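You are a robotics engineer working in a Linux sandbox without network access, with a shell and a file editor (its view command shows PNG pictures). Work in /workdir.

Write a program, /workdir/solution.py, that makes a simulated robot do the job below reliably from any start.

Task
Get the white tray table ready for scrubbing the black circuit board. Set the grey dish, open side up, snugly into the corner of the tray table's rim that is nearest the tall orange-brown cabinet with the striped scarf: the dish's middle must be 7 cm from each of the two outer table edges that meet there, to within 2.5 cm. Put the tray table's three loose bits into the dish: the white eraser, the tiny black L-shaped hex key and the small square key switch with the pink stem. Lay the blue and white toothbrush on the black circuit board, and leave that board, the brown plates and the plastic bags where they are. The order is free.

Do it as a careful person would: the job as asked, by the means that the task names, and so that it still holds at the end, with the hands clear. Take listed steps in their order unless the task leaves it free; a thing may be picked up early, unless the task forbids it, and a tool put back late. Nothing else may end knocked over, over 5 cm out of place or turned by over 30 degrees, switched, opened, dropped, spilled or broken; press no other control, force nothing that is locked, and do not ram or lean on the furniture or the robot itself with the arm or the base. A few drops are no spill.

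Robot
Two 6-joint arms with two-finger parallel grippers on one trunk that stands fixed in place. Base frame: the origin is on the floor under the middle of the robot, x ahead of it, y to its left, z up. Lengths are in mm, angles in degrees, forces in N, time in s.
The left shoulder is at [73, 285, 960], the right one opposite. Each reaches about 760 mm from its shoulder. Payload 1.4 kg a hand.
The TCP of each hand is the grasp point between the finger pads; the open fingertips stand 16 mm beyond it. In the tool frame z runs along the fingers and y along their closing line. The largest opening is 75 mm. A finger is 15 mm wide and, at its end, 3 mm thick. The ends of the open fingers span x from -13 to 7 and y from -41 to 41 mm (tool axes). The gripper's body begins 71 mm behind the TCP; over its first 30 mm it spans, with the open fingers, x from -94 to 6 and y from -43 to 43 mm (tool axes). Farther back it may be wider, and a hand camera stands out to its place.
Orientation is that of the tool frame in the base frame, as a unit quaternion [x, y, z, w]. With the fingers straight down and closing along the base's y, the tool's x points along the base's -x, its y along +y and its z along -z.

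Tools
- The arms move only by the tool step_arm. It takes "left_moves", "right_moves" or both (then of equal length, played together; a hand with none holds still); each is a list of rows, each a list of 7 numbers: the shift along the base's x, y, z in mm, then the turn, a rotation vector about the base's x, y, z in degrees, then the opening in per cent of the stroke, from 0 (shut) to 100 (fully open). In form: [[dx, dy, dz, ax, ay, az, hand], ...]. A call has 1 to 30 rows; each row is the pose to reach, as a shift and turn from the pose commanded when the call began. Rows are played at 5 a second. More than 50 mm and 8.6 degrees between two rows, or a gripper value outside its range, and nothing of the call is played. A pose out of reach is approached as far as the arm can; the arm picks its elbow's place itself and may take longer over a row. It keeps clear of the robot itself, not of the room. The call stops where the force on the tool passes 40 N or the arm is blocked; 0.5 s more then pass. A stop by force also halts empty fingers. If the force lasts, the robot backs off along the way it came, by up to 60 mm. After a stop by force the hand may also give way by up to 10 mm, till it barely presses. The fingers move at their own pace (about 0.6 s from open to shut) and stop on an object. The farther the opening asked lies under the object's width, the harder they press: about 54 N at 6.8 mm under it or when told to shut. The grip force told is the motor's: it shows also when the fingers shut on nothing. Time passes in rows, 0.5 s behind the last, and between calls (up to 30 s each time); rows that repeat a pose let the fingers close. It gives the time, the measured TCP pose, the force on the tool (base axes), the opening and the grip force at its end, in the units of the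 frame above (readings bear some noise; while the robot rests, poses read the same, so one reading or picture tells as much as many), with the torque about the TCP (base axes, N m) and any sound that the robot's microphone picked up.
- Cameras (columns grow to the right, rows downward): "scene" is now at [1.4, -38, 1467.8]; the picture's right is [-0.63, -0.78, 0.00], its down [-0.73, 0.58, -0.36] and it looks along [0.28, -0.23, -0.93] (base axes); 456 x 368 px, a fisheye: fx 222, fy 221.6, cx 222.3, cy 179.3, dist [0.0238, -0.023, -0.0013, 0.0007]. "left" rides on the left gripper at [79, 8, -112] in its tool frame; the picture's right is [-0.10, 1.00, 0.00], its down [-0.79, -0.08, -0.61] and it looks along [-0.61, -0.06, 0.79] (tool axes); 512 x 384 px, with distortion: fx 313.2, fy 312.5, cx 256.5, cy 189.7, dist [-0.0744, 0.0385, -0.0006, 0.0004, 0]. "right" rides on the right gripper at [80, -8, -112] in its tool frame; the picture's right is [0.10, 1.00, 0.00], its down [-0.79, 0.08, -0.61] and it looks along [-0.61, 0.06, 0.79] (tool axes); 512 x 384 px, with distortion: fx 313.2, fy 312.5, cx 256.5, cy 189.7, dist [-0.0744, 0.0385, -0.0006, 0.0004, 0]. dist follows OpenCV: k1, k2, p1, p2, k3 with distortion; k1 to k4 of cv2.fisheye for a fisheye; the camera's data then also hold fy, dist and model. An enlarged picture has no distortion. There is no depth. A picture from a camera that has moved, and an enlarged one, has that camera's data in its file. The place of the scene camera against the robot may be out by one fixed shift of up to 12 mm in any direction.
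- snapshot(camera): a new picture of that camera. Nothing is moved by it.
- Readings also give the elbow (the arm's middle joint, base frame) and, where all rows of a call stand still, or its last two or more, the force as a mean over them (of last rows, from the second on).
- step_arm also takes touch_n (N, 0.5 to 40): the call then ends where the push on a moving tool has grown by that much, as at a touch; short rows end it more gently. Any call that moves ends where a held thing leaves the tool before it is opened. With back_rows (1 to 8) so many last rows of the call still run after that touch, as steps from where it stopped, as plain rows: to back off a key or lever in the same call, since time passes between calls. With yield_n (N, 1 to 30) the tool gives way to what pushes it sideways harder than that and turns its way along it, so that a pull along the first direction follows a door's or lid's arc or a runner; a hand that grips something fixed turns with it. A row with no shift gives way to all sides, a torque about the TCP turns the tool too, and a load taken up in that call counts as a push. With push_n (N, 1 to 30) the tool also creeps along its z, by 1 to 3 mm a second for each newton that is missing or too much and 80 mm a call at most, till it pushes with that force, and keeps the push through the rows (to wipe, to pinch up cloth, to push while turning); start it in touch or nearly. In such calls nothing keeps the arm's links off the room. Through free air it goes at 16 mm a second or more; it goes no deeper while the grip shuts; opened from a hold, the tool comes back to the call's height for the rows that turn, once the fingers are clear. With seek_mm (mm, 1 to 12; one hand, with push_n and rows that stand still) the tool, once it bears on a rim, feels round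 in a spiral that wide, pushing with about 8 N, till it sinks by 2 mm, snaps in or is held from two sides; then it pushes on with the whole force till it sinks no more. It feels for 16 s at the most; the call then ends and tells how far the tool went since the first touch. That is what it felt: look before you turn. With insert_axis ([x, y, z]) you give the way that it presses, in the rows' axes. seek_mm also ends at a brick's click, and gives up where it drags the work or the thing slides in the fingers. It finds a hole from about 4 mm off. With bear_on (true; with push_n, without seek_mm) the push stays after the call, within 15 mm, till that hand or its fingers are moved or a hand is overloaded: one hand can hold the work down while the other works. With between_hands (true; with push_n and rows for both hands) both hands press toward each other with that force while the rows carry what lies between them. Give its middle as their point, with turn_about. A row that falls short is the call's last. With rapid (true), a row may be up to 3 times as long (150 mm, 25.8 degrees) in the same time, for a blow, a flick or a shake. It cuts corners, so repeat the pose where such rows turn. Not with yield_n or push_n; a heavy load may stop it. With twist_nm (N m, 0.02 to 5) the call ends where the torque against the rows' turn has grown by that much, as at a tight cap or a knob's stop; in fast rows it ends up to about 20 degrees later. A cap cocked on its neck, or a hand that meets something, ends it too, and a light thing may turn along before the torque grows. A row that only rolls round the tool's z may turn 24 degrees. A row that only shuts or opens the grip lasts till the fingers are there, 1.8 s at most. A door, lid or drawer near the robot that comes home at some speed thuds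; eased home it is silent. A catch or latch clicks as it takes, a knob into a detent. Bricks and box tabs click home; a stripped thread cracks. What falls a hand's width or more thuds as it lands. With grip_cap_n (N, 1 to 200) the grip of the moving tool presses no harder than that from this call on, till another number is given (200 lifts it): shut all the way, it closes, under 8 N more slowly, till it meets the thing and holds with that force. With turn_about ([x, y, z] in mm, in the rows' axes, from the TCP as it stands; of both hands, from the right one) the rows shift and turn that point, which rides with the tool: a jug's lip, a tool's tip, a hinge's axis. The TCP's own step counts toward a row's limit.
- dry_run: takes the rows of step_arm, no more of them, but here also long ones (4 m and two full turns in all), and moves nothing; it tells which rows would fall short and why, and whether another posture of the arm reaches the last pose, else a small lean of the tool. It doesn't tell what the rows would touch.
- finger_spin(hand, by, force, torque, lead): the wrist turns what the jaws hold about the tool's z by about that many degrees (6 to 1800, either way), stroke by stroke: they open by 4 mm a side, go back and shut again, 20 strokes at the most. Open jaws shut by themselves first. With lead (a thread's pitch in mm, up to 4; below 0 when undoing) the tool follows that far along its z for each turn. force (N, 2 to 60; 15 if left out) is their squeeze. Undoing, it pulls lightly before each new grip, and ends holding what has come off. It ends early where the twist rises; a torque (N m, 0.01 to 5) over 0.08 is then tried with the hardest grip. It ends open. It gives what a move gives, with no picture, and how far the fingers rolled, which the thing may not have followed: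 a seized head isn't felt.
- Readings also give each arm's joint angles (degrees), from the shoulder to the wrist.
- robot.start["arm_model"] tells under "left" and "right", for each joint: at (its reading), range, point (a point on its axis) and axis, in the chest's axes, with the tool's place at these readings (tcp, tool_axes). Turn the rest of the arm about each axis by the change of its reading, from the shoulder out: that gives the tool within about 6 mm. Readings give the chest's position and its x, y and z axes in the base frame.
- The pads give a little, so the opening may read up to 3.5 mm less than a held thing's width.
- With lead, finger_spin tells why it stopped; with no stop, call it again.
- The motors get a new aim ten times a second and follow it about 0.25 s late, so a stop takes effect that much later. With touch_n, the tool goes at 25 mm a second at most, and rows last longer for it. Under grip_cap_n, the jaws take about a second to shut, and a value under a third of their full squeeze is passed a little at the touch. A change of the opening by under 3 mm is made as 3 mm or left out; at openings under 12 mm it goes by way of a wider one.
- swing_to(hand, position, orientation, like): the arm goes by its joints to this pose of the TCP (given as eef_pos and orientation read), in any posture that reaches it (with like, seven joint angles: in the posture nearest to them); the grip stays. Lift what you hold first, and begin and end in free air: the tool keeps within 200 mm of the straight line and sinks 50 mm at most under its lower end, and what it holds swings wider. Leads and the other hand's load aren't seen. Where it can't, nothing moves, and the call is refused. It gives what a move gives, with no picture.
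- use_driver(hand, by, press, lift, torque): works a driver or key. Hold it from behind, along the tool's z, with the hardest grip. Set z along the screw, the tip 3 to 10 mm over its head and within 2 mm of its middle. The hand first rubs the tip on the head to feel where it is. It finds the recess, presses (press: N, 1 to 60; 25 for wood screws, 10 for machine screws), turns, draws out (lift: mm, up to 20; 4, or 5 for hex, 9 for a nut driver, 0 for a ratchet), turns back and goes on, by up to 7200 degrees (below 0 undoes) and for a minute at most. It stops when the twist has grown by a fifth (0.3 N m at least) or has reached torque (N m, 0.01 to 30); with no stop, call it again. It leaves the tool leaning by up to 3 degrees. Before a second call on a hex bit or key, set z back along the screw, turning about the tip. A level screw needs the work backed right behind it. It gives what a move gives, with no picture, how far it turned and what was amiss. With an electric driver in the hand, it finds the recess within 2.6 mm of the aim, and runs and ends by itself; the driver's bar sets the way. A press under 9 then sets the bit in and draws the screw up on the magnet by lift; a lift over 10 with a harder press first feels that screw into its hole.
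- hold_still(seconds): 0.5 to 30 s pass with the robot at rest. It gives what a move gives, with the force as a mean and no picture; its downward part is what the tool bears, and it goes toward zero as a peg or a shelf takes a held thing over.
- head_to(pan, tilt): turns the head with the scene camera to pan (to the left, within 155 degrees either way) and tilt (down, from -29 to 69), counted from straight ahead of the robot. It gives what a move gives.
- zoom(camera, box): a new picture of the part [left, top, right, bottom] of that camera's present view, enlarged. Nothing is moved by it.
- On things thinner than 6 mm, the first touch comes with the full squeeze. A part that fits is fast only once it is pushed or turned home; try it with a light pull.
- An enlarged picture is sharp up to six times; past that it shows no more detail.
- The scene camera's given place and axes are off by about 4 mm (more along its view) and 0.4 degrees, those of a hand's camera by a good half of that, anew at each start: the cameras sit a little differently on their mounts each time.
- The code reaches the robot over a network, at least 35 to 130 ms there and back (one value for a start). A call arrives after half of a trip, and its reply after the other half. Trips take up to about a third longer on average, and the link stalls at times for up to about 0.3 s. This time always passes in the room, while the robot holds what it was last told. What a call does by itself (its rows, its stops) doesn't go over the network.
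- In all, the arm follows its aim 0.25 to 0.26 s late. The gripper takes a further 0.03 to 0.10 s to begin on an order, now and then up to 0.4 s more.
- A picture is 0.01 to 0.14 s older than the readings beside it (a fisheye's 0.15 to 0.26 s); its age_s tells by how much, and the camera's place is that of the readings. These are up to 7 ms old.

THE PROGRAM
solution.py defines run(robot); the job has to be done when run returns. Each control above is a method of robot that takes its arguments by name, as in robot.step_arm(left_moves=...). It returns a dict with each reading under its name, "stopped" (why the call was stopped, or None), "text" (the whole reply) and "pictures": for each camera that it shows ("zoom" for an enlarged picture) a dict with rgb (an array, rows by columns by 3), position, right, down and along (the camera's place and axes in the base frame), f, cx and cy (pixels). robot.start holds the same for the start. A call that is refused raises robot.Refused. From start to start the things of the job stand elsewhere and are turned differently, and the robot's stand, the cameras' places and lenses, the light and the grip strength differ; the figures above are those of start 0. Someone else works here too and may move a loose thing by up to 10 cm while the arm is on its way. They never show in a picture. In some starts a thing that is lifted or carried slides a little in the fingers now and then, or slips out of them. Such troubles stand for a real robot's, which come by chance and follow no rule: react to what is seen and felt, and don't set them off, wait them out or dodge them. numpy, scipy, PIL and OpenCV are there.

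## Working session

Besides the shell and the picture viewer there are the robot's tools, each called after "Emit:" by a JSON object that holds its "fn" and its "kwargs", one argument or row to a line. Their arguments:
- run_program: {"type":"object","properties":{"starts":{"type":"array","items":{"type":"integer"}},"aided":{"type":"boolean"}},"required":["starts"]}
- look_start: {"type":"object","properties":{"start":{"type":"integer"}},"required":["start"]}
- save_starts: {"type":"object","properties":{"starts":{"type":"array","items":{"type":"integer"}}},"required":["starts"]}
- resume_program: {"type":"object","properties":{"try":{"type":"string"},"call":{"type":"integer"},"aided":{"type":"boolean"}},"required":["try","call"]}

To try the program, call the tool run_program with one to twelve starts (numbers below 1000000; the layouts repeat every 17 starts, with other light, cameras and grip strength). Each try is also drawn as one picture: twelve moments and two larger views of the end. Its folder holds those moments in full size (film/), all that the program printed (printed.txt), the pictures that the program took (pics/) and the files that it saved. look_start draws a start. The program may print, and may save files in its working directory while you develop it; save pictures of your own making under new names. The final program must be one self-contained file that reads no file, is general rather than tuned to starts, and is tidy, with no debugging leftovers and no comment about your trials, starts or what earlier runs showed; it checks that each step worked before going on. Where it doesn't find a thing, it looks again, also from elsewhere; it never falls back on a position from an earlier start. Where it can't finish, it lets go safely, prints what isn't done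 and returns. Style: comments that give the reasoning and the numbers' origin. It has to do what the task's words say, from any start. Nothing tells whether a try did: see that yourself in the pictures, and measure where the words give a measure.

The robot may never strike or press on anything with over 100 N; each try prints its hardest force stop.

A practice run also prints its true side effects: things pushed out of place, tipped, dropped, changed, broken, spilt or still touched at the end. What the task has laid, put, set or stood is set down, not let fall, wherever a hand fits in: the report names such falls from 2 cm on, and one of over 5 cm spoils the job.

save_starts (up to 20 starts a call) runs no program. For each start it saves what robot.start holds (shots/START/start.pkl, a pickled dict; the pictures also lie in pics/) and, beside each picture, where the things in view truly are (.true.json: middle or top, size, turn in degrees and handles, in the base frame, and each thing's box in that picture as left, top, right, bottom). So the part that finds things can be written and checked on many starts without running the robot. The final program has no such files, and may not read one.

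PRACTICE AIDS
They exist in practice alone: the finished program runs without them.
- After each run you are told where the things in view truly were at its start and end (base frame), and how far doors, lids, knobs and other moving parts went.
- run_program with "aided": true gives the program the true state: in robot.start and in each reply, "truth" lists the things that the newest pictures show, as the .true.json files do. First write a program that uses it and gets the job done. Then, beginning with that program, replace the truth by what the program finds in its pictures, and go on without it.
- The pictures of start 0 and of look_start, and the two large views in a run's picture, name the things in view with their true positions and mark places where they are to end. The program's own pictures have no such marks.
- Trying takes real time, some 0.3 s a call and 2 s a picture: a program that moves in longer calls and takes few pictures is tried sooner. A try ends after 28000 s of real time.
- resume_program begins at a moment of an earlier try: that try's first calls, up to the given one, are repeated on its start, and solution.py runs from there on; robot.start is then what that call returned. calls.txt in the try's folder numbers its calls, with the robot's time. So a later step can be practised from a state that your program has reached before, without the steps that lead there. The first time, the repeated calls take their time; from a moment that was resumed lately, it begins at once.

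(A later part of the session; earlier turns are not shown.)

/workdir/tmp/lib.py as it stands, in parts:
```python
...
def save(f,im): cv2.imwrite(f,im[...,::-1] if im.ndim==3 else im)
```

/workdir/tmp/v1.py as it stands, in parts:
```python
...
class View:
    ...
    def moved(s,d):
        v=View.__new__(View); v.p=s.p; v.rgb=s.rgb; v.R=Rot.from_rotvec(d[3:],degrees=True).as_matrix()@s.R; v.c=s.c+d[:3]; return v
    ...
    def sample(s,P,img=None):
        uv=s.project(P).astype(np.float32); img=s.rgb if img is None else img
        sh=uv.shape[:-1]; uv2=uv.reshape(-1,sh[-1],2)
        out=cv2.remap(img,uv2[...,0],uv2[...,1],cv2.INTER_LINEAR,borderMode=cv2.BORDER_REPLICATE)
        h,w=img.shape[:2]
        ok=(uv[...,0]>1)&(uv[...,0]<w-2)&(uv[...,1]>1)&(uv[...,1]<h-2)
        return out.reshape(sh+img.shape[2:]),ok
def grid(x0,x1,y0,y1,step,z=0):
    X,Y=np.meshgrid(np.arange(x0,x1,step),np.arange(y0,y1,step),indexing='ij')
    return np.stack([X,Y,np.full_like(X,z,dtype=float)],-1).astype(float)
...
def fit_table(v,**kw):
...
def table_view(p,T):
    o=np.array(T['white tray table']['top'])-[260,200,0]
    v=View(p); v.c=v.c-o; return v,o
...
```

View /workdir/tmp/a.png

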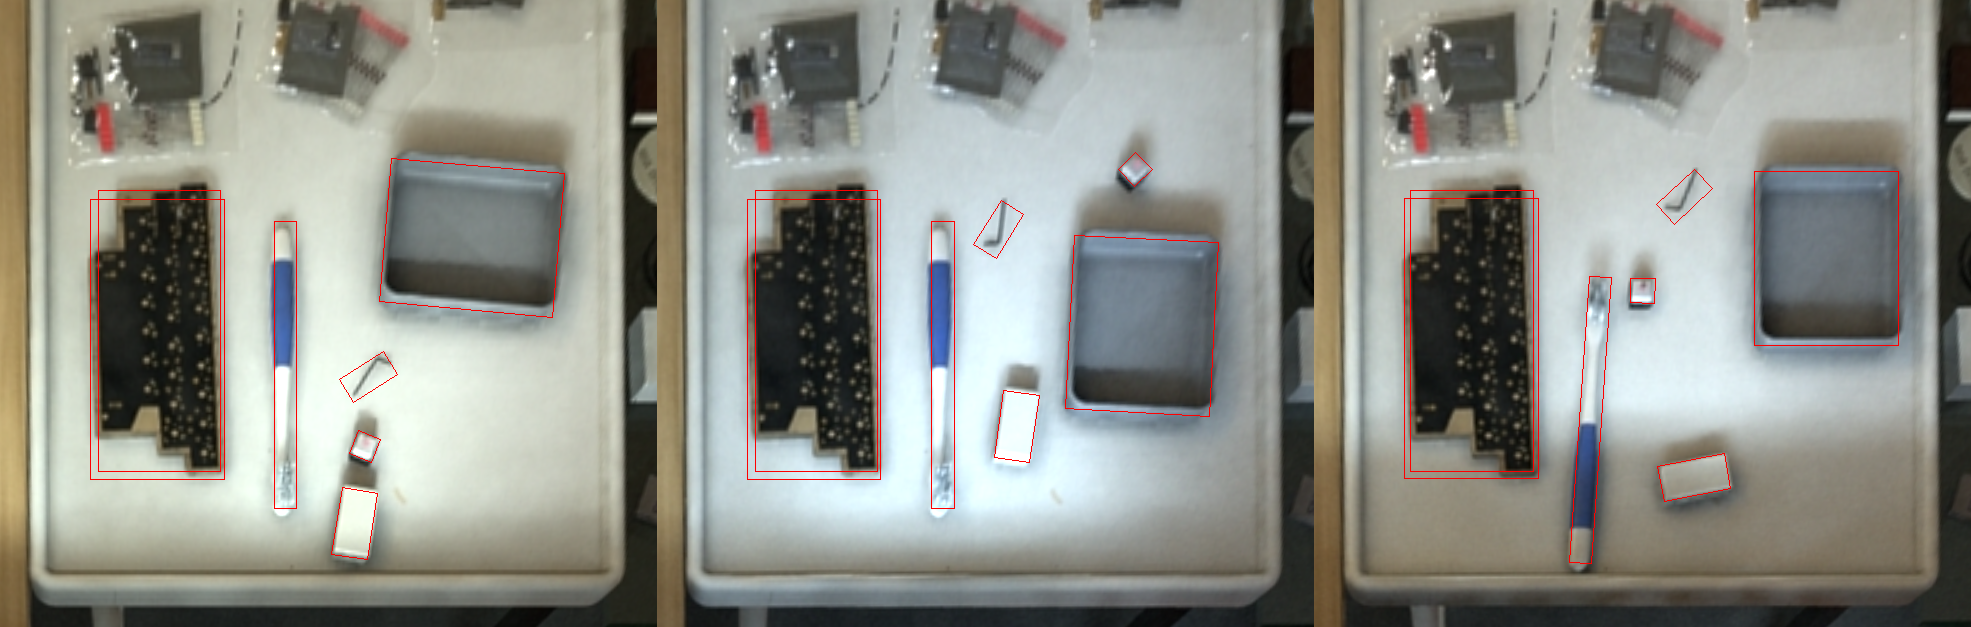

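```bash
cd /workdir; cat > tmp/v2.py <<'E'
from v1 import *
import sys
def inbox(G,t,o,m):
    c=np.array(t['centre'][:2])-o[:2]; a=np.radians(t['yaw']); d=G[...,:2]-c
    u=d@[np.cos(a),np.sin(a)]; w=d@[-np.sin(a),np.cos(a)]
    return (abs(u)<t['size'][0]/2+m)&(abs(w)<t['size'][1]/2+m)
def finger_mask(shape):
    m=np.ones(shape,np.float32)
    cv2.fillPoly(m,[np.array([[160,135],[190,135],[190,295],[260,295],[260,335],[320,335],[320,175],[330,145],[355,145],[512,300],[512,384],[0,384],[0,280]])],0)
    return m
def band(I,ok,s1,s2):
    ok=ok.astype(np.float32); f=lambda s:cv2.GaussianBlur(I*ok,(0,0),s)/(cv2.GaussianBlur(ok,(0,0),s)+1e-6)
    return f(s1)-f(s2)
def lg(rgb): return np.log(rgb.mean(-1)+15)
def align(v,ref,G,valid,levels=((4,12,4),(2,6,4),(1.2,3.5,6)),search=True):
    hm=finger_mask(v.rgb.shape[:2]); img=np.dstack([lg(v.rgb),hm])
    def warp(v):
        s,ok=v.sample(G,img); d=G-v.c
        return s[...,0],ok&(s[...,1]>.99)&valid&(d@v.R[:,2]>0)&(np.linalg.norm(d,axis=-1)<3*-d[...,2])
    if search:
        best=[]
        Gs=G[::4,::4]; vs=valid[::4,::4]; rs=band(cv2.GaussianBlur(ref,(0,0),2)[::4,::4],vs,.7,3); im2=cv2.GaussianBlur(img,(0,0),2)
        for a in np.arange(-8,8.1,2):
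          for b in np.arange(-8,8.1,2):
            for c in (-3,0,3):
              w=v.moved(np.array([0,0,0,a,b,c])); s,ok=w.sample(Gs,im2); ok=ok&(s[...,1]>.99)&vs
              cur=band(s[...,0],ok,.7,3); best.append(((cur*rs)[ok].sum()/np.sqrt((cur**2)[ok].sum()*(rs**2)[ok].sum()+1e-9),a,b,c))
        _,a,b,c=max(best); v=v.moved(np.array([0,0,0,a,b,c]))
    for s1,s2,n in levels:
      for it in range(n):
        I,ok=warp(v); cur=band(I,ok,s1,s2); rf=band(ref,ok,s1,s2)
        use=cv2.erode(ok.astype(np.uint8),np.ones((5,5),np.uint8))>0
        gain=np.sqrt((rf[use]**2).sum()/(cur[use]**2).sum()); cur*=gain
        gx,gy=np.gradient((cur+rf)/2); d=(G-v.c)[use]; g=np.stack([gx[use],gy[use]],1)
        g3=np.c_[g,-(g*d[:,:2]).sum(1)/d[:,2]]
        J=np.c_[g3,np.cross(d,g3)*np.pi/180]; r=(cur-rf)[use]
        w=1/(1+(r/.05)**2)*(150/np.linalg.norm(d,axis=1))**2
        H=J.T@(J*w[:,None]); step=np.linalg.solve(H+1e-4*np.eye(6),J.T@(w*r)); v=v.moved(step)
    ncc=(cur*rf)[use].sum()/np.sqrt((cur**2)[use].sum()*(rf**2)[use].sum())
    return v,ncc,np.where(ok,cur,0),np.where(ok,rf,0),step
if __name__=='__main__':
  np.set_printoptions(precision=1,suppress=True,linewidth=150)
  for s in map(int,sys.argv[1:]):
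    L=pickle.load(open(f'../runs/003_start{s}/log.pkl','rb'))
    T={t['name']:t for e in L[::-1] for t in e[1].get('truth',[])}
    v0,o=table_view([e for e in L if e[0]=='szoom'][0][1]['pictures']['zoom'],T)
    sv,d,r=fit_table(v0,h=7,b=-10); print(d)
    G=grid(14,506,14,386,1.,2); 
    G[inbox(G,T['black circuit board'],o,12),2]=7.5; G[inbox(G,T['flux brush'],o,5),2]=6; G[G[...,0]>285,2]=5
    G[...,2]=cv2.GaussianBlur(G[...,2],(0,0),2)
    valid=np.ones(G.shape[:2],bool)
    for n,m in(('grey test dish',22),('white eraser',14),('pink stem key switch',12)): valid&=~inbox(G,T[n],o,m)
    ref=np.zeros(G.shape[:2],np.float32); ref[:]=lg(sv.sample(G)[0])
    for e in L:
        if e[0]=='stile':
            w=table_view(e[1]['pictures']['zoom'],T)[0].moved(d); im,ok=w.sample(G); ref[ok]=lg(im)[ok]
    ims=[]
    for e in L:
        if e[0]!='hand': continue
        v,_=table_view(e[1]['pictures']['right'],T)
        w,ncc,a,b,st=align(v,ref,G,valid)
        tcp=np.array(e[2]['right_eef_pos'])-o; Rt=Rot.from_quat(e[2]['right_orientation'])
        dR=Rot.from_matrix(w.R@v.R.T); tcp2=w.c+dR.apply(tcp-v.c)
        print(np.array(e[2]['right_eef_pos']),'J',np.array(e[2]['right_joint angles'])[[0,1,3,4,5,6]],'ncc %.2f'%ncc,'dT',tcp2-tcp,'rot',dR.as_rotvec(degrees=True),'tool',Rt.inv().apply(dR.as_rotvec(degrees=True)))
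        ims.append(np.clip(np.dstack([a,b,b])*400+128,0,255).astype(np.uint8)[::-1,::-1])
    save('a.png',np.vstack([np.hstack(ims[0:10:2]),np.hstack(ims[14:24:2])]))
E
cd tmp; time python3 v2.py 8
```

```text
[-0.  -0.2  6.7 -0.1  0.4  0.2]
[ 295.4 -201.2  950.2] J [ 19.2   5.9 105.2  69.1  89.6  19.3] ncc 0.77 dT [ 1.4 -6.5 -2.5] rot [0.6 4.4 1.2] tool [-0.6  4.4 -1.2]
[ 339.  -151.2  902. ] J [24.5 20.5 98.3 61.3 89.6 24.5] ncc 0.82 dT [ 3.5 -7.8 -0.4] rot [-0.7  4.7  1.1] tool [ 0.7  4.8 -1. ]
[ 400.7 -198.4  901.5] J [14.7 29.2 85.7 64.7 89.8 15. ] ncc 0.81 dT [ 3.7 -2.7 -0. ] rot [0.2 4.9 1.4] tool [-0.2  4.9 -1.3]
[ 400.6 -200.6  896.7] J [ 19.2  29.4  86.5  64.6  89.9 -25.1] ncc 0.74 dT [ 1.8 -5.5 -2.8] rot [-0.2  4.9  1. ] tool [-3.3  3.7 -1. ]
[ 400.1 -201.7  896.8] J [ 22.6  24.1  94.3  62.3  89.8 -67.1] ncc 0.75 dT [-2.3 -7.8 -5.9] rot [-0.4  4.6  0.8] tool [-4.6  0.4 -0.8]
[ 402.8 -199.3  834.8] J [ 22.8  28.3 103.1  47.8  89.8 -67. ] ncc 0.72 dT [-0.7 -8.6 -4.6] rot [-0.6  4.8  0.8] tool [-4.8  0.6 -0.8]
[ 399.1 -199.3  832.4] J [ 19.6  33.   96.2  50.5  89.9 -26.2] ncc 0.62 dT [ 1.1 -3.3 -1.2] rot [-0.8  4.4  1.2] tool [-2.6  3.7 -1.2]
[ 400.8 -199.   831.4] J [14.7 34.1 94.6 50.9 90.  14.3] ncc 0.75 dT [ 3.1 -3.4  0.1] rot [0.  5.  1.3] tool [-0.   5.  -1.3]
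[ 398.9 -199.1  826.4] J [ 10.8  31.5 100.4  48.9  90.1  54.9] ncc 0.76 dT [ 3.1 -2.7 -0.7] rot [0.2 4.5 1.5] tool [ 3.   3.3 -1.5]
[ 398.2 -199.3  826.3] J [  9.5  26.3 108.5  45.7  90.   89. ] ncc 0.83 dT [ 0.  -1.7 -5.4] rot [-0.8  3.4  1.2] tool [ 3.5 -0.2 -1.2]
[ 399.8 -201.6  832.1] J [14.3 33.7 95.2 50.8 89.9 14.7] ncc 0.75 dT [ 3.5 -5.1  0.3] rot [0.1 5.  0.9] tool [-0.1  5.1 -0.9]
[ 402.2 -200.4  804.5] J [14.4 36.5 97.4 45.2 89.9 14.8] ncc 0.68 dT [ 2.8 -5.7  0.5] rot [-0.   5.   0.8] tool [ 0.   5.  -0.8]
[ 396.5 -202.2  823.6] J [14.3 34.9 95.5 50.5 89.9 14.7] ncc 0.74 dT [ 3.5 -5.2 -0.2] rot [0.1 5.1 0.9] tool [-0.1  5.1 -0.9]
[ 399.5 -121.   831.6] J [24.9 39.  86.4 54.  89.7 24.7] ncc 0.84 dT [ 5.2 -9.2 -2.2] rot [-0.8  4.8  1.2] tool [ 0.8  4.8 -1.2]
[ 398.9 -198.8  825.9] J [14.8 35.  94.8 50.7 89.9 14.9] ncc 0.76 dT [ 2.7 -4.2 -0.4] rot [0.  5.1 1.1] tool [ 0.   5.1 -1.1]
[ 397.8 -280.4  824.4] J [ 3.  32.6 99.2 48.9 90.2  3.1] ncc 0.29 dT [14.3 -6.7 -7.5] rot [5.5 8.4 7.7] tool [-5.4  8.4 -7.8]
[ 399.8 -201.   830.6] J [14.5 33.6 95.6 50.2 89.9 14.2] ncc 0.75 dT [ 3.9 -4.9  0.3] rot [0.1 5.  1.1] tool [-0.1  5.  -1.1]
[ 341.1 -200.8  826.6] J [ 16.9  24.2 111.8  44.4  89.9  16.7] ncc 0.85 dT [ 2.5 -5.6  0. ] rot [-0.1  5.1  0.8] tool [ 0.1  5.1 -0.8]
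[ 399.8 -199.7  831.8] J [14.6 33.5 95.5 50.3 89.9 14.7] ncc 0.76 dT [ 2.9 -3.3  0.3] rot [0.1 5.  1.2] tool [-0.1  5.  -1.2]
[ 460.3 -199.6  833.5] J [12.7 45.8 73.9 59.4 90.  12.8] ncc 0.70 dT [ 1.8 -2.6 -1.5] rot [0.4 4.6 1. ] tool [-0.4  4.6 -1. ]
[ 459.9 -201.1  826.4] J [13.8 34.1 95.2 36.8 93.1 13.2] ncc 0.50 dT [ 1.2 -5.9 -4.6] rot [-0.4  5.4  1.4] tool [-0.   5.5 -1.4]
[ 539.7 -197.3  833.6] J [12.3 45.2 75.1 39.8 93.5 11.5] ncc 0.53 dT [ 1.4 -5.6 -6. ] rot [0.2 5.5 2.4] tool [-1.   5.6 -2.1]
[ 541.1 -197.1  806.2] J [12.4 47.4 77.7 34.6 93.8 11.6] ncc 0.52 dT [ 0.8 -6.4 -5.3] rot [0.1 5.5 2.4] tool [-0.9  5.5 -2.2]
[465.9 -61.5 813.3] J [31.2 44.8 80.1 39.1 99.7 29.4] ncc 0.83 dT [  5.7 -13.3 -10.5] rot [-2.3  5.   1.7] tool [ 1.6  5.  -2.4]
[ 398.2 -200.1  827.4] J [14.8 34.5 95.2 50.7 90.4 15.1] ncc 0.75 dT [ 3.  -4.1 -0.4] rot [-0.1  5.   1.1] tool [ 0.1  5.  -1.1]
real	0m27.441s
user	0m25.566s
sys	0m2.578s
```

View /workdir/tmp/a.png

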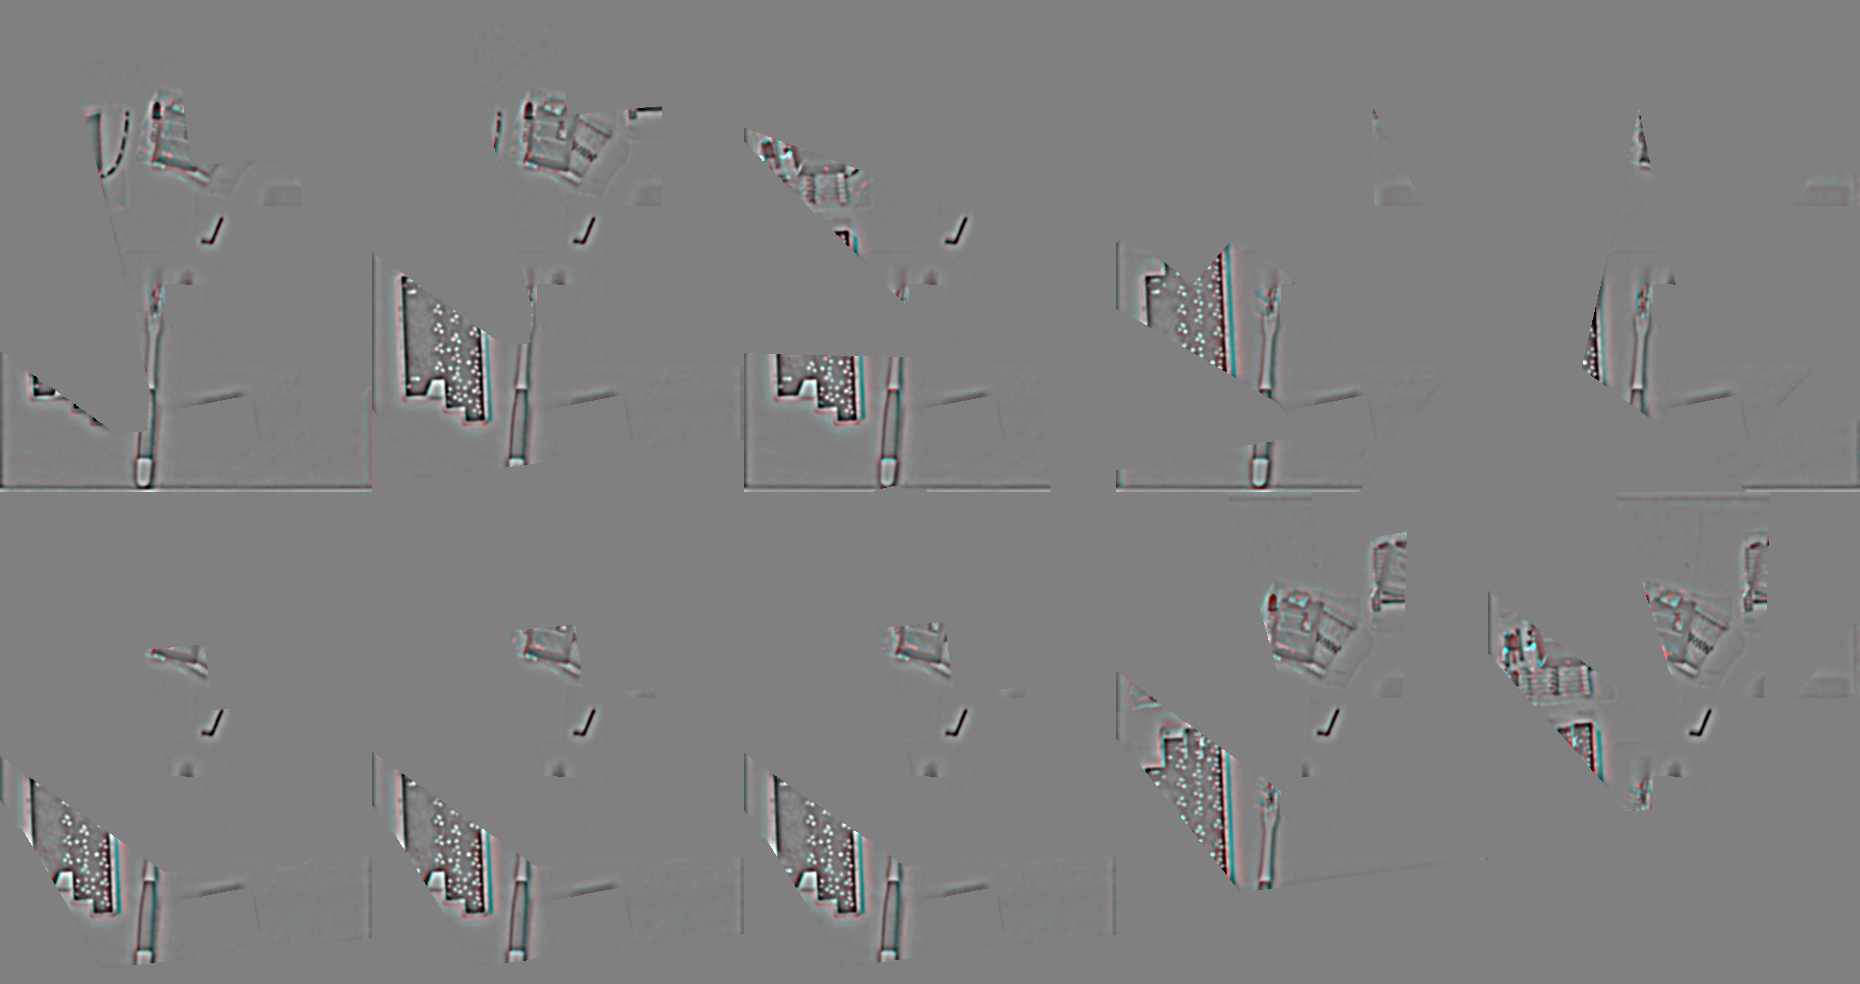

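```bash
cd /workdir/tmp; python3 - <<'E'
import re
s=open('v2.py').read()
s=s.replace("        print(np.array(e[2]","        OUT.append((s,e[2],v.c+o,v.R,w.c+o,w.R,ncc))\n        if s!=8 and len(OUT)%2: print(np.array(e[2]").replace("if __name__=='__main__':","OUT=[]\nif __name__=='__main__':")
s=s.replace("'J',np.array(e[2]['right_joint angles'])[[0,1,3,4,5,6]],","")
s+="  pickle.dump(OUT,open('poses.pkl','wb'))\n"
open('v2.py','w').write(s)
E
python3 v2.py 2 4 8
cat > k1.py <<'E'
import numpy as np,pickle
from scipy.spatial.transform import Rotation as Rot
from scipy.optimize import least_squares
np.set_printoptions(precision=1,suppress=True,linewidth=170)
OUT=pickle.load(open('poses.pkl','rb'))
def fk(m,q):
    R=np.eye(3);t=np.zeros(3);ax=[];pt=[]
    for a,p,q0,qi in zip(m['axis'],m['point'],m['at'],q):
        a=np.array(a);p=np.array(p)
        if not a.any(): continue
        ax.append(R@a);pt.append(R@p+t+[0,0,960])
        Ri=Rot.from_rotvec(a*(qi-q0),degrees=True).as_matrix(); t=t+R@(p-Ri@p); R=R@Ri
    return R@np.array(m['tcp'])+t+[0,0,960],R@np.array(m['tool_axes']).T,np.array(ax),np.array(pt)
for s in (2,4,8):
    m=pickle.load(open(f'../shots/{s}/start.pkl','rb'))['arm_model']['right']
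    D=[e for e in OUT if e[0]==s and e[-1]>.58]
    A=[];y=[]
    for _,r,c0,R0,c1,R1,ncc in D:
        p,R,ax,pt=fk(m,r['right_joint angles']); tcp=np.array(r['right_eef_pos'])
        dR=Rot.from_matrix(R1@R0.T); y.append(np.r_[c1+dR.apply(tcp-c0)-tcp,dR.as_rotvec(degrees=True)])
        J=np.vstack([np.cross(ax,tcp-pt).T*np.pi/180,ax.T])
        B=np.vstack([np.eye(3),np.zeros((3,3))]); C=np.vstack([R,np.zeros((3,3))])
        Br=np.vstack([np.cross(np.eye(3),tcp-[450,-200,740]).T*np.pi/180,np.eye(3)])
        A.append(np.hstack([J,B,C,Br]))
    print(s,len(D),'fk err',np.linalg.norm(p-tcp))
    A=np.array(A);y=np.array(y); W=np.array([1,1,1,4,4,4.])
    for name,sig in(('joints',[4]*6+[2]*3+[2]*3+[.3]*3),('joints+base',[4]*6+[10]*3+[3]*3+[.5]*3),('const',[1e-3]*6+[10]*3+[3]*3+[5]*3)):
        M=(A*W[None,:,None]).reshape(-1,15); x=np.linalg.solve(M.T@M+np.diag(1/np.array(sig)**2),M.T@(y*W).ravel())
        res=y-A@x; print('  ',name,x,'rms',res.std(0))
E
python3 k1.py
```

```text
[ 2.4 11.7 15.5 -0.1  0.3 -0.1]
[ 348.3 -199.9  949.2] ncc 0.82 dT [-0.1 -3.7 -1.7] rot [ 0.4  1.9 -1.7] tool [-0.4  1.8  1.7]
[ 448.5 -198.4  902.2] ncc 0.82 dT [0.4 0.6 0.9] rot [-0.1  2.3 -1.6] tool [0.1 2.3 1.6]
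[ 450.  -200.8  895.4] ncc 0.74 dT [-1.4 -6.8 -1.8] rot [-1.   2.1 -2. ] tool [-2.1  1.   2. ]
[ 450.3 -198.3  832.2] ncc 0.72 dT [-1.3 -1.5 -1.1] rot [-0.6  2.1 -1.8] tool [-1.   1.9  1.8]
[ 447.8 -199.4  825.5] ncc 0.87 dT [ 2.2  1.5 -0.7] rot [ 0.3  1.9 -1.4] tool [1.1 1.5 1.4]
[ 450.3 -200.7  833. ] ncc 0.77 dT [ 0.2 -1.7  1.6] rot [-0.4  2.5 -2.1] tool [0.4 2.5 2.1]
[ 445.2 -202.1  821.8] ncc 0.68 dT [ 1.3 -0.3 -7.8] rot [ 1.4  2.4 -2.3] tool [-1.4  2.4  2.3]
[ 450.4 -198.8  827. ] ncc 0.68 dT [ 1.4  0.1 -7.4] rot [ 1.5  2.7 -2.1] tool [-1.5  2.7  2.1]
[ 449.9 -200.5  833.3] ncc 0.76 dT [ 0.5 -1.1  1.8] rot [-0.4  2.5 -2. ] tool [0.4 2.5 2. ]
[ 448.6 -198.9  832.3] ncc 0.77 dT [0.3 0.8 1.6] rot [-0.4  2.4 -1.8] tool [0.4 2.4 1.8]
[ 508.4 -201.3  824. ] ncc 0.62 dT [-1.  -2.  -1.4] rot [ 0.1  2.9 -1.6] tool [0.3 2.8 1.6]
[ 592.2 -196.8  808.6] ncc 0.50 dT [-1.4  0.2 -3.2] rot [ 0.8  2.9 -0.7] tool [-0.5  2.9  0.9]
[ 450.3 -201.4  824.5] ncc 0.60 dT [ 2.3  0.3 -7.8] rot [ 1.6  3.  -1.9] tool [-1.6  3.   1.8]
[ 7.9 -2.9 13.8 -0.2  0.2  0.6]
[ 386.9 -200.4  901. ] ncc 0.82 dT [-0.5  1.   3.3] rot [ 0.2 -4.2 -0.2] tool [-0.2 -4.2  0.2]
[ 450.2 -250.5  895.6] ncc 0.61 dT [0.5 0.5 2.8] rot [-0.  -4.4 -0.4] tool [ 3.1 -3.1  0.4]
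[ 453.  -249.5  834.8] ncc 0.66 dT [1.2 1.7 5.4] rot [ 0.2 -4.6 -0.4] tool [ 4.6 -0.2  0.4]
[ 450.5 -248.8  832.2] ncc 0.71 dT [0.4 1.6 4.4] rot [-0.7 -3.9  0. ] tool [ 0.8 -3.9 -0. ]
[ 447.8 -248.7  825.9] ncc 0.92 dT [0.5 2.5 5.2] rot [-1.1 -4.   0. ] tool [-3.7 -1.8  0. ]
[ 452.4 -250.6  805.4] ncc 0.64 dT [ 0.4 -0.4  4.9] rot [-0.9 -3.9 -0.4] tool [ 0.9 -3.9  0.4]
[ 450.2 -170.5  830.5] ncc 0.83 dT [0.1 2.  2.9] rot [ 0.1 -4.1 -0.1] tool [-0.1 -4.1  0.1]
[ 448.7 -331.1  825.2] ncc 0.46 dT [ 1.1 -1.3  6.6] rot [-1.5 -3.4  0.1] tool [ 1.5 -3.4 -0.1]
[ 393.1 -252.   828.6] ncc 0.73 dT [-0.  -0.6  5.1] rot [-0.7 -3.8 -0.4] tool [ 0.7 -3.8  0.4]
[ 515.4 -247.2  839.8] ncc 0.72 dT [-0.1  1.8  4. ] rot [-0.7 -3.9  0. ] tool [ 0.7 -3.9 -0. ]
[ 591.3 -245.8  836. ] ncc 0.57 dT [-2.2  0.6  8.8] rot [ 0.2 -3.6  0.5] tool [-0.4 -3.6 -0.4]
[ 520.9 -108.4  814.5] ncc 0.81 dT [-2.4  4.1  7.2] rot [ 0.3 -3.8 -0.1] tool [-0.2 -3.8  0.2]
[-0.  -0.2  6.7 -0.1  0.4  0.2]
2 22 fk err 0.545131054105239
   joints [-0.4  0.3 -0.5  2.4 -0.3  1.7  8.7  0.7 -2.   1.3  0.8  0.1  0.1  0.1  0.2] rms [0.9 1.3 3.1 0.7 0.6 0.3]
   joints+base [-0.   0.2  0.2  2.4 -0.4  1.8 14.1 -0.4 -3.2  1.4  0.7 -2.5  0.2 -0.5  0.1] rms [0.8 1.1 3.1 0.7 0.6 0.3]
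   const [-0.   0.   0.   0.  -0.   0.  -2.  -3.6 -4.2  2.2  2.5 -3.  -0.1  2.2 -1.7] rms [1.8 2.2 3.3 0.8 0.5 0.3]
4 22 fk err 0.3567154556553799
   joints [ 0.6 -1.1  1.5 -4.   0.8  0.6 -8.  -1.6  1.5  1.6 -1.2 -3.6 -0.2 -0.4 -0.1] rms [0.6 1.  0.9 0.3 0.2 0.2]
   joints+base [  0.5  -0.7   0.9  -4.    0.8   0.6 -11.4  -2.1   2.    1.5  -1.2  -3.1  -0.3  -0.2  -0. ] rms [0.4 1.  0.8 0.3 0.2 0.2]
   const [-0.  -0.  -0.  -0.   0.   0.   8.1  1.7 -3.7  0.8 -1.8 -8.  -0.5 -3.9 -0.1] rms [2.2 1.4 2.  0.5 0.2 0.2]
8 21 fk err 0.37764047942413836
   joints [-1.3 -0.1 -0.3  4.5 -1.6 -2.  15.4  1.3 -3.5 -1.4  2.5  3.  -0.5  0.4  0.4] rms [1.1 1.7 1.4 0.4 0.4 0.2]
   joints+base [-0.6 -1.1  1.4  4.2 -2.  -1.6 25.  -2.3 -5.3 -1.3  2.3  0.1 -0.7 -0.1  0.1] rms [1.  1.3 1.2 0.4 0.4 0.2]
   const [-0.   0.   0.   0.  -0.  -0.  -5.9 -7.   5.9 -0.1  2.6 12.1 -0.3  4.6  1. ] rms [3.5 2.9 3.1 0.6 0.4 0.2]
```

```bash
cd /workdir/tmp; cat > f1.py <<'E'
from v1 import *
import json
np.set_printoptions(precision=1,suppress=True,linewidth=150)
L=pickle.load(open('../runs/002_start0/log.pkl','rb'))
pics=[(L[i-1][1],L[i][1]['pictures']['right']) for i in range(len(L)) if L[i][0]=='snap' and 'right' in L[i][1]['pictures']]
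r,p=pics[-3]
Rt=Rot.from_quat(r['right_orientation']).as_matrix(); v=View(p); cam=Rt.T@(v.c-r['right_eef_pos']); Rc=Rt.T@v.R; print(cam,Rc.T*100)
ims=[]
for r,p in (pics[-3],pics[-1]):
  for sg in (1,-1):
    v=View(p,Rc,cam); y=sg*r['right_opening']/2
    X,Z=np.meshgrid(np.arange(-60,30,.25),np.arange(-80,25,.25)); im,_=v.sample(np.stack([X,np.full_like(X,y),Z],-1))
    im=(255*(im/255)**.5).astype(np.uint8)
    for x in range(-60,30,10): im[::4,(x+60)*4]=(255,0,0) if x else (0,255,0)
    for z in range(-80,25,10): im[(z+80)*4,::4]=(255,0,0) if z else (0,255,0)
    ims.append(im)
a=np.hstack(ims)
b=np.hstack([cv2.resize((255*(p['rgb']/255)**.5).astype(np.uint8),(720,540)) for r,p in (pics[-3],pics[-1])])
save('a.png',np.vstack([a,b]))
E
python3 f1.py
```

```text
[  79.7   -8.2 -111.9] [[  9.7  99.5   0.1]
 [-78.7   7.8 -61.2]
 [-60.9   5.9  79.1]]
```

View /workdir/tmp/a.png

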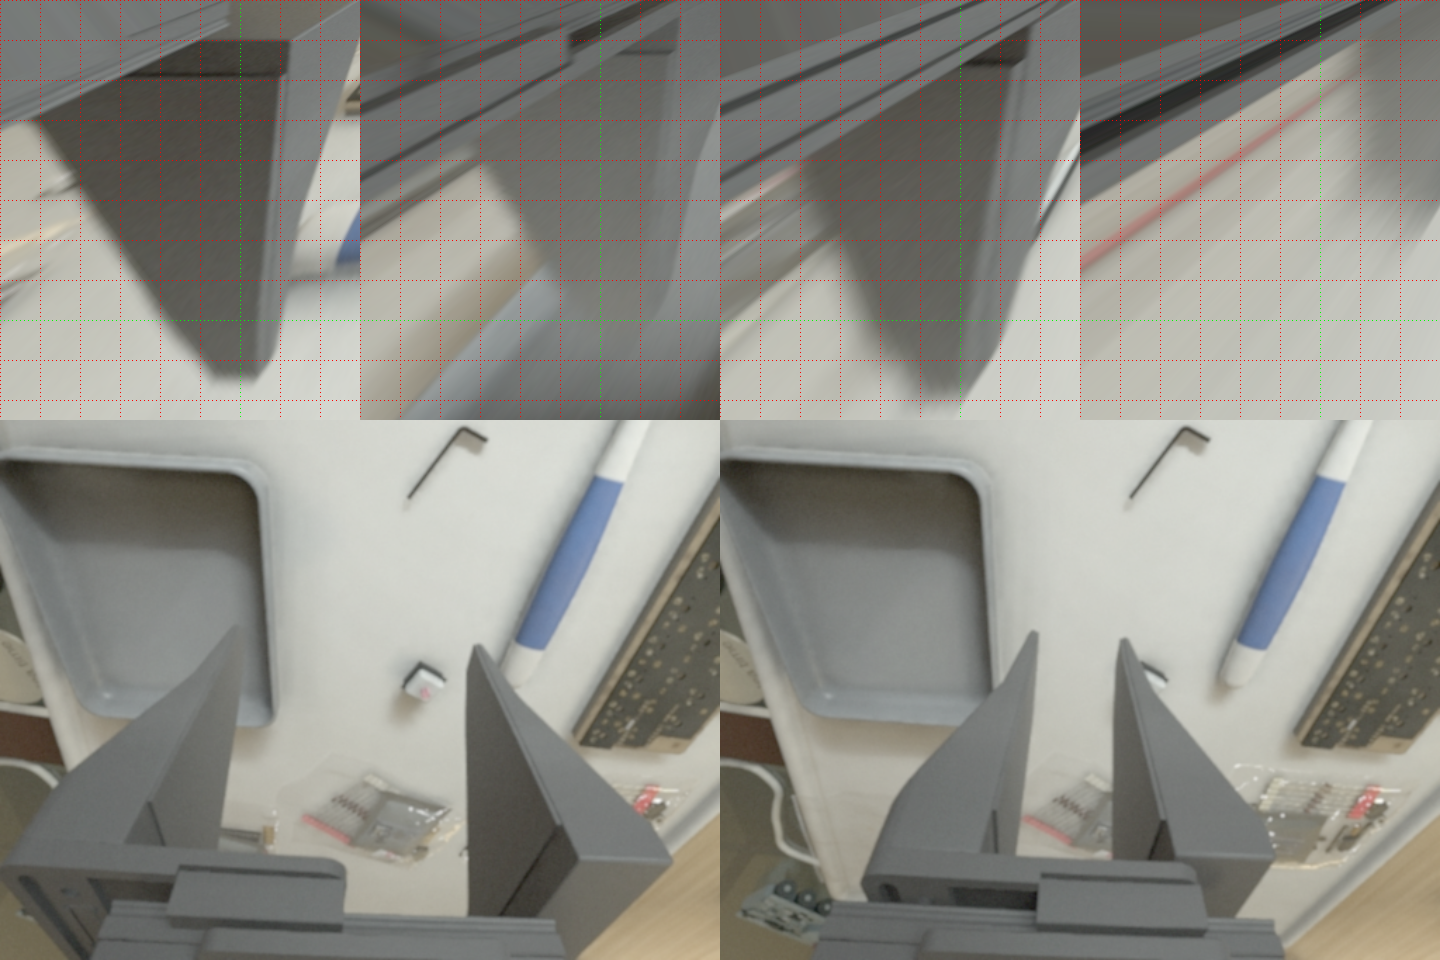

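```bash
cd /workdir; cat > tmp/collect.py <<'E'
import numpy as np, pickle, time
from scipy.spatial.transform import Rotation as Rot
LOG=[]
DOWN=Rot.from_quat([0,1,0,0])
def ori(yaw,lean): return Rot.from_euler('z',yaw,degrees=True)*Rot.from_euler('y',-lean,degrees=True)*DOWN
def fish(p,P):
    R=np.stack([p['right'],p['down'],p['along']],1); q=(P-p['position'])@R; x=q[:,:2]/q[:,2:]
    r=np.linalg.norm(x,axis=1)[:,None]; th=np.arctan(r); d=p['dist']
    return x/r*th*(1+d[0]*th**2+d[1]*th**4+d[2]*th**6+d[3]*th**8)*[p['f'],p['fy']]+[p['cx'],p['cy']]
def run(robot):
    s=robot.start
    rng=np.random.default_rng(int(s['right_eef_pos'][0]*10+s['pictures']['right']['f']*10))
    T={t['name']:t for t in s['truth']}
    state={'last':s}
    def keep(tag,r):
        LOG.append((tag,r,{k:v for k,v in state['last'].items() if k not in('pictures','truth','text','arm_model')},[cmd['right'][0].copy(),cmd['right'][1].as_quat()]))
        for t in r.get('truth',[]): T[t['name']]=t
        return r
    cmd={h:[np.array(s[h+'_eef_pos'],float),Rot.from_quat(s[h+'_orientation'])] for h in ('left','right')}
    keep('start',s)
    def rows(h,p,R,op,n=None):
        d=np.array(p,float)-cmd[h][0]; w=(R*cmd[h][1].inv()).as_rotvec(degrees=True)
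        n=n or max(2,int(np.ceil(max(np.linalg.norm(d)/30,np.linalg.norm(w)/7))))
        cmd[h]=[np.array(p,float),R]
        return [[*(d*k/n),*(w*k/n),op] for k in range(1,n+1)]
    def go(p,R,op=100):
        rr=rows('right',p,R,op); r=robot.step_arm(right_moves=rr+[rr[-1]]*2); state['last']=r
        return r
    o=np.array(T['white tray table']['top'])-[260,200,0]
    state['last']=robot.step_arm(left_moves=rows('left',[280,260,960],DOWN,100,10),right_moves=rows('right',[280,o[1]+15,1000],DOWN,100,10))
    robot.head_to(pan=0,tilt=55)
    p=keep('scene',robot.snapshot(camera='scene'))['pictures']['scene']
    for x0,x1 in((-30,250),(230,550)):
        for y0,y1 in((-25,210),(190,425)):
            uv=fish(p,o+np.array([[x,y,z] for x in(x0,x1) for y in(y0,y1) for z in (0,15)]))
            keep('stile',robot.zoom(camera='scene',box=[*np.floor(uv.min(0)).tolist(),*np.ceil(uv.max(0)).tolist()]))
    for p,yaw,lean in [([360,-190,900],0,0),([400,-240,860],70,0),([430,-150,860],-50,0),([500,-100,830],10,20),([370,-270,830],0,0)]:
        go(np.array(p)+[o[0]-290,o[1]+350,0],ori(yaw,lean)); keep('hand',robot.snapshot(camera='right'))
    for n in ('grey test dish','flux brush','white eraser','small hex key','pink stem key switch'):
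        if n not in T: continue
        c=np.array(T[n]['centre']); yaw=rng.uniform(-60,60); op=100
        if n=='grey test dish': c=c+[0,48,0]; yaw=0
        if n=='flux brush': c=np.array(T[n]['handles'][0]); yaw=0
        r=np.hypot(c[0]-60,c[1]+300); lean=np.clip((r-440)/4,0,32)
        if lean>0: yaw=yaw/3
        R=ori(yaw,lean)
        go(np.r_[c[:2],830],R,op); go(np.r_[c[:2],740+16+42],R,op); keep('hover:'+n,robot.snapshot(camera='right'))
        go(np.r_[c[:2],830],R,op)
    pickle.dump(LOG,open('log.pkl','wb'))
E
cp tmp/collect.py solution.py
```

```text
(no output)
```

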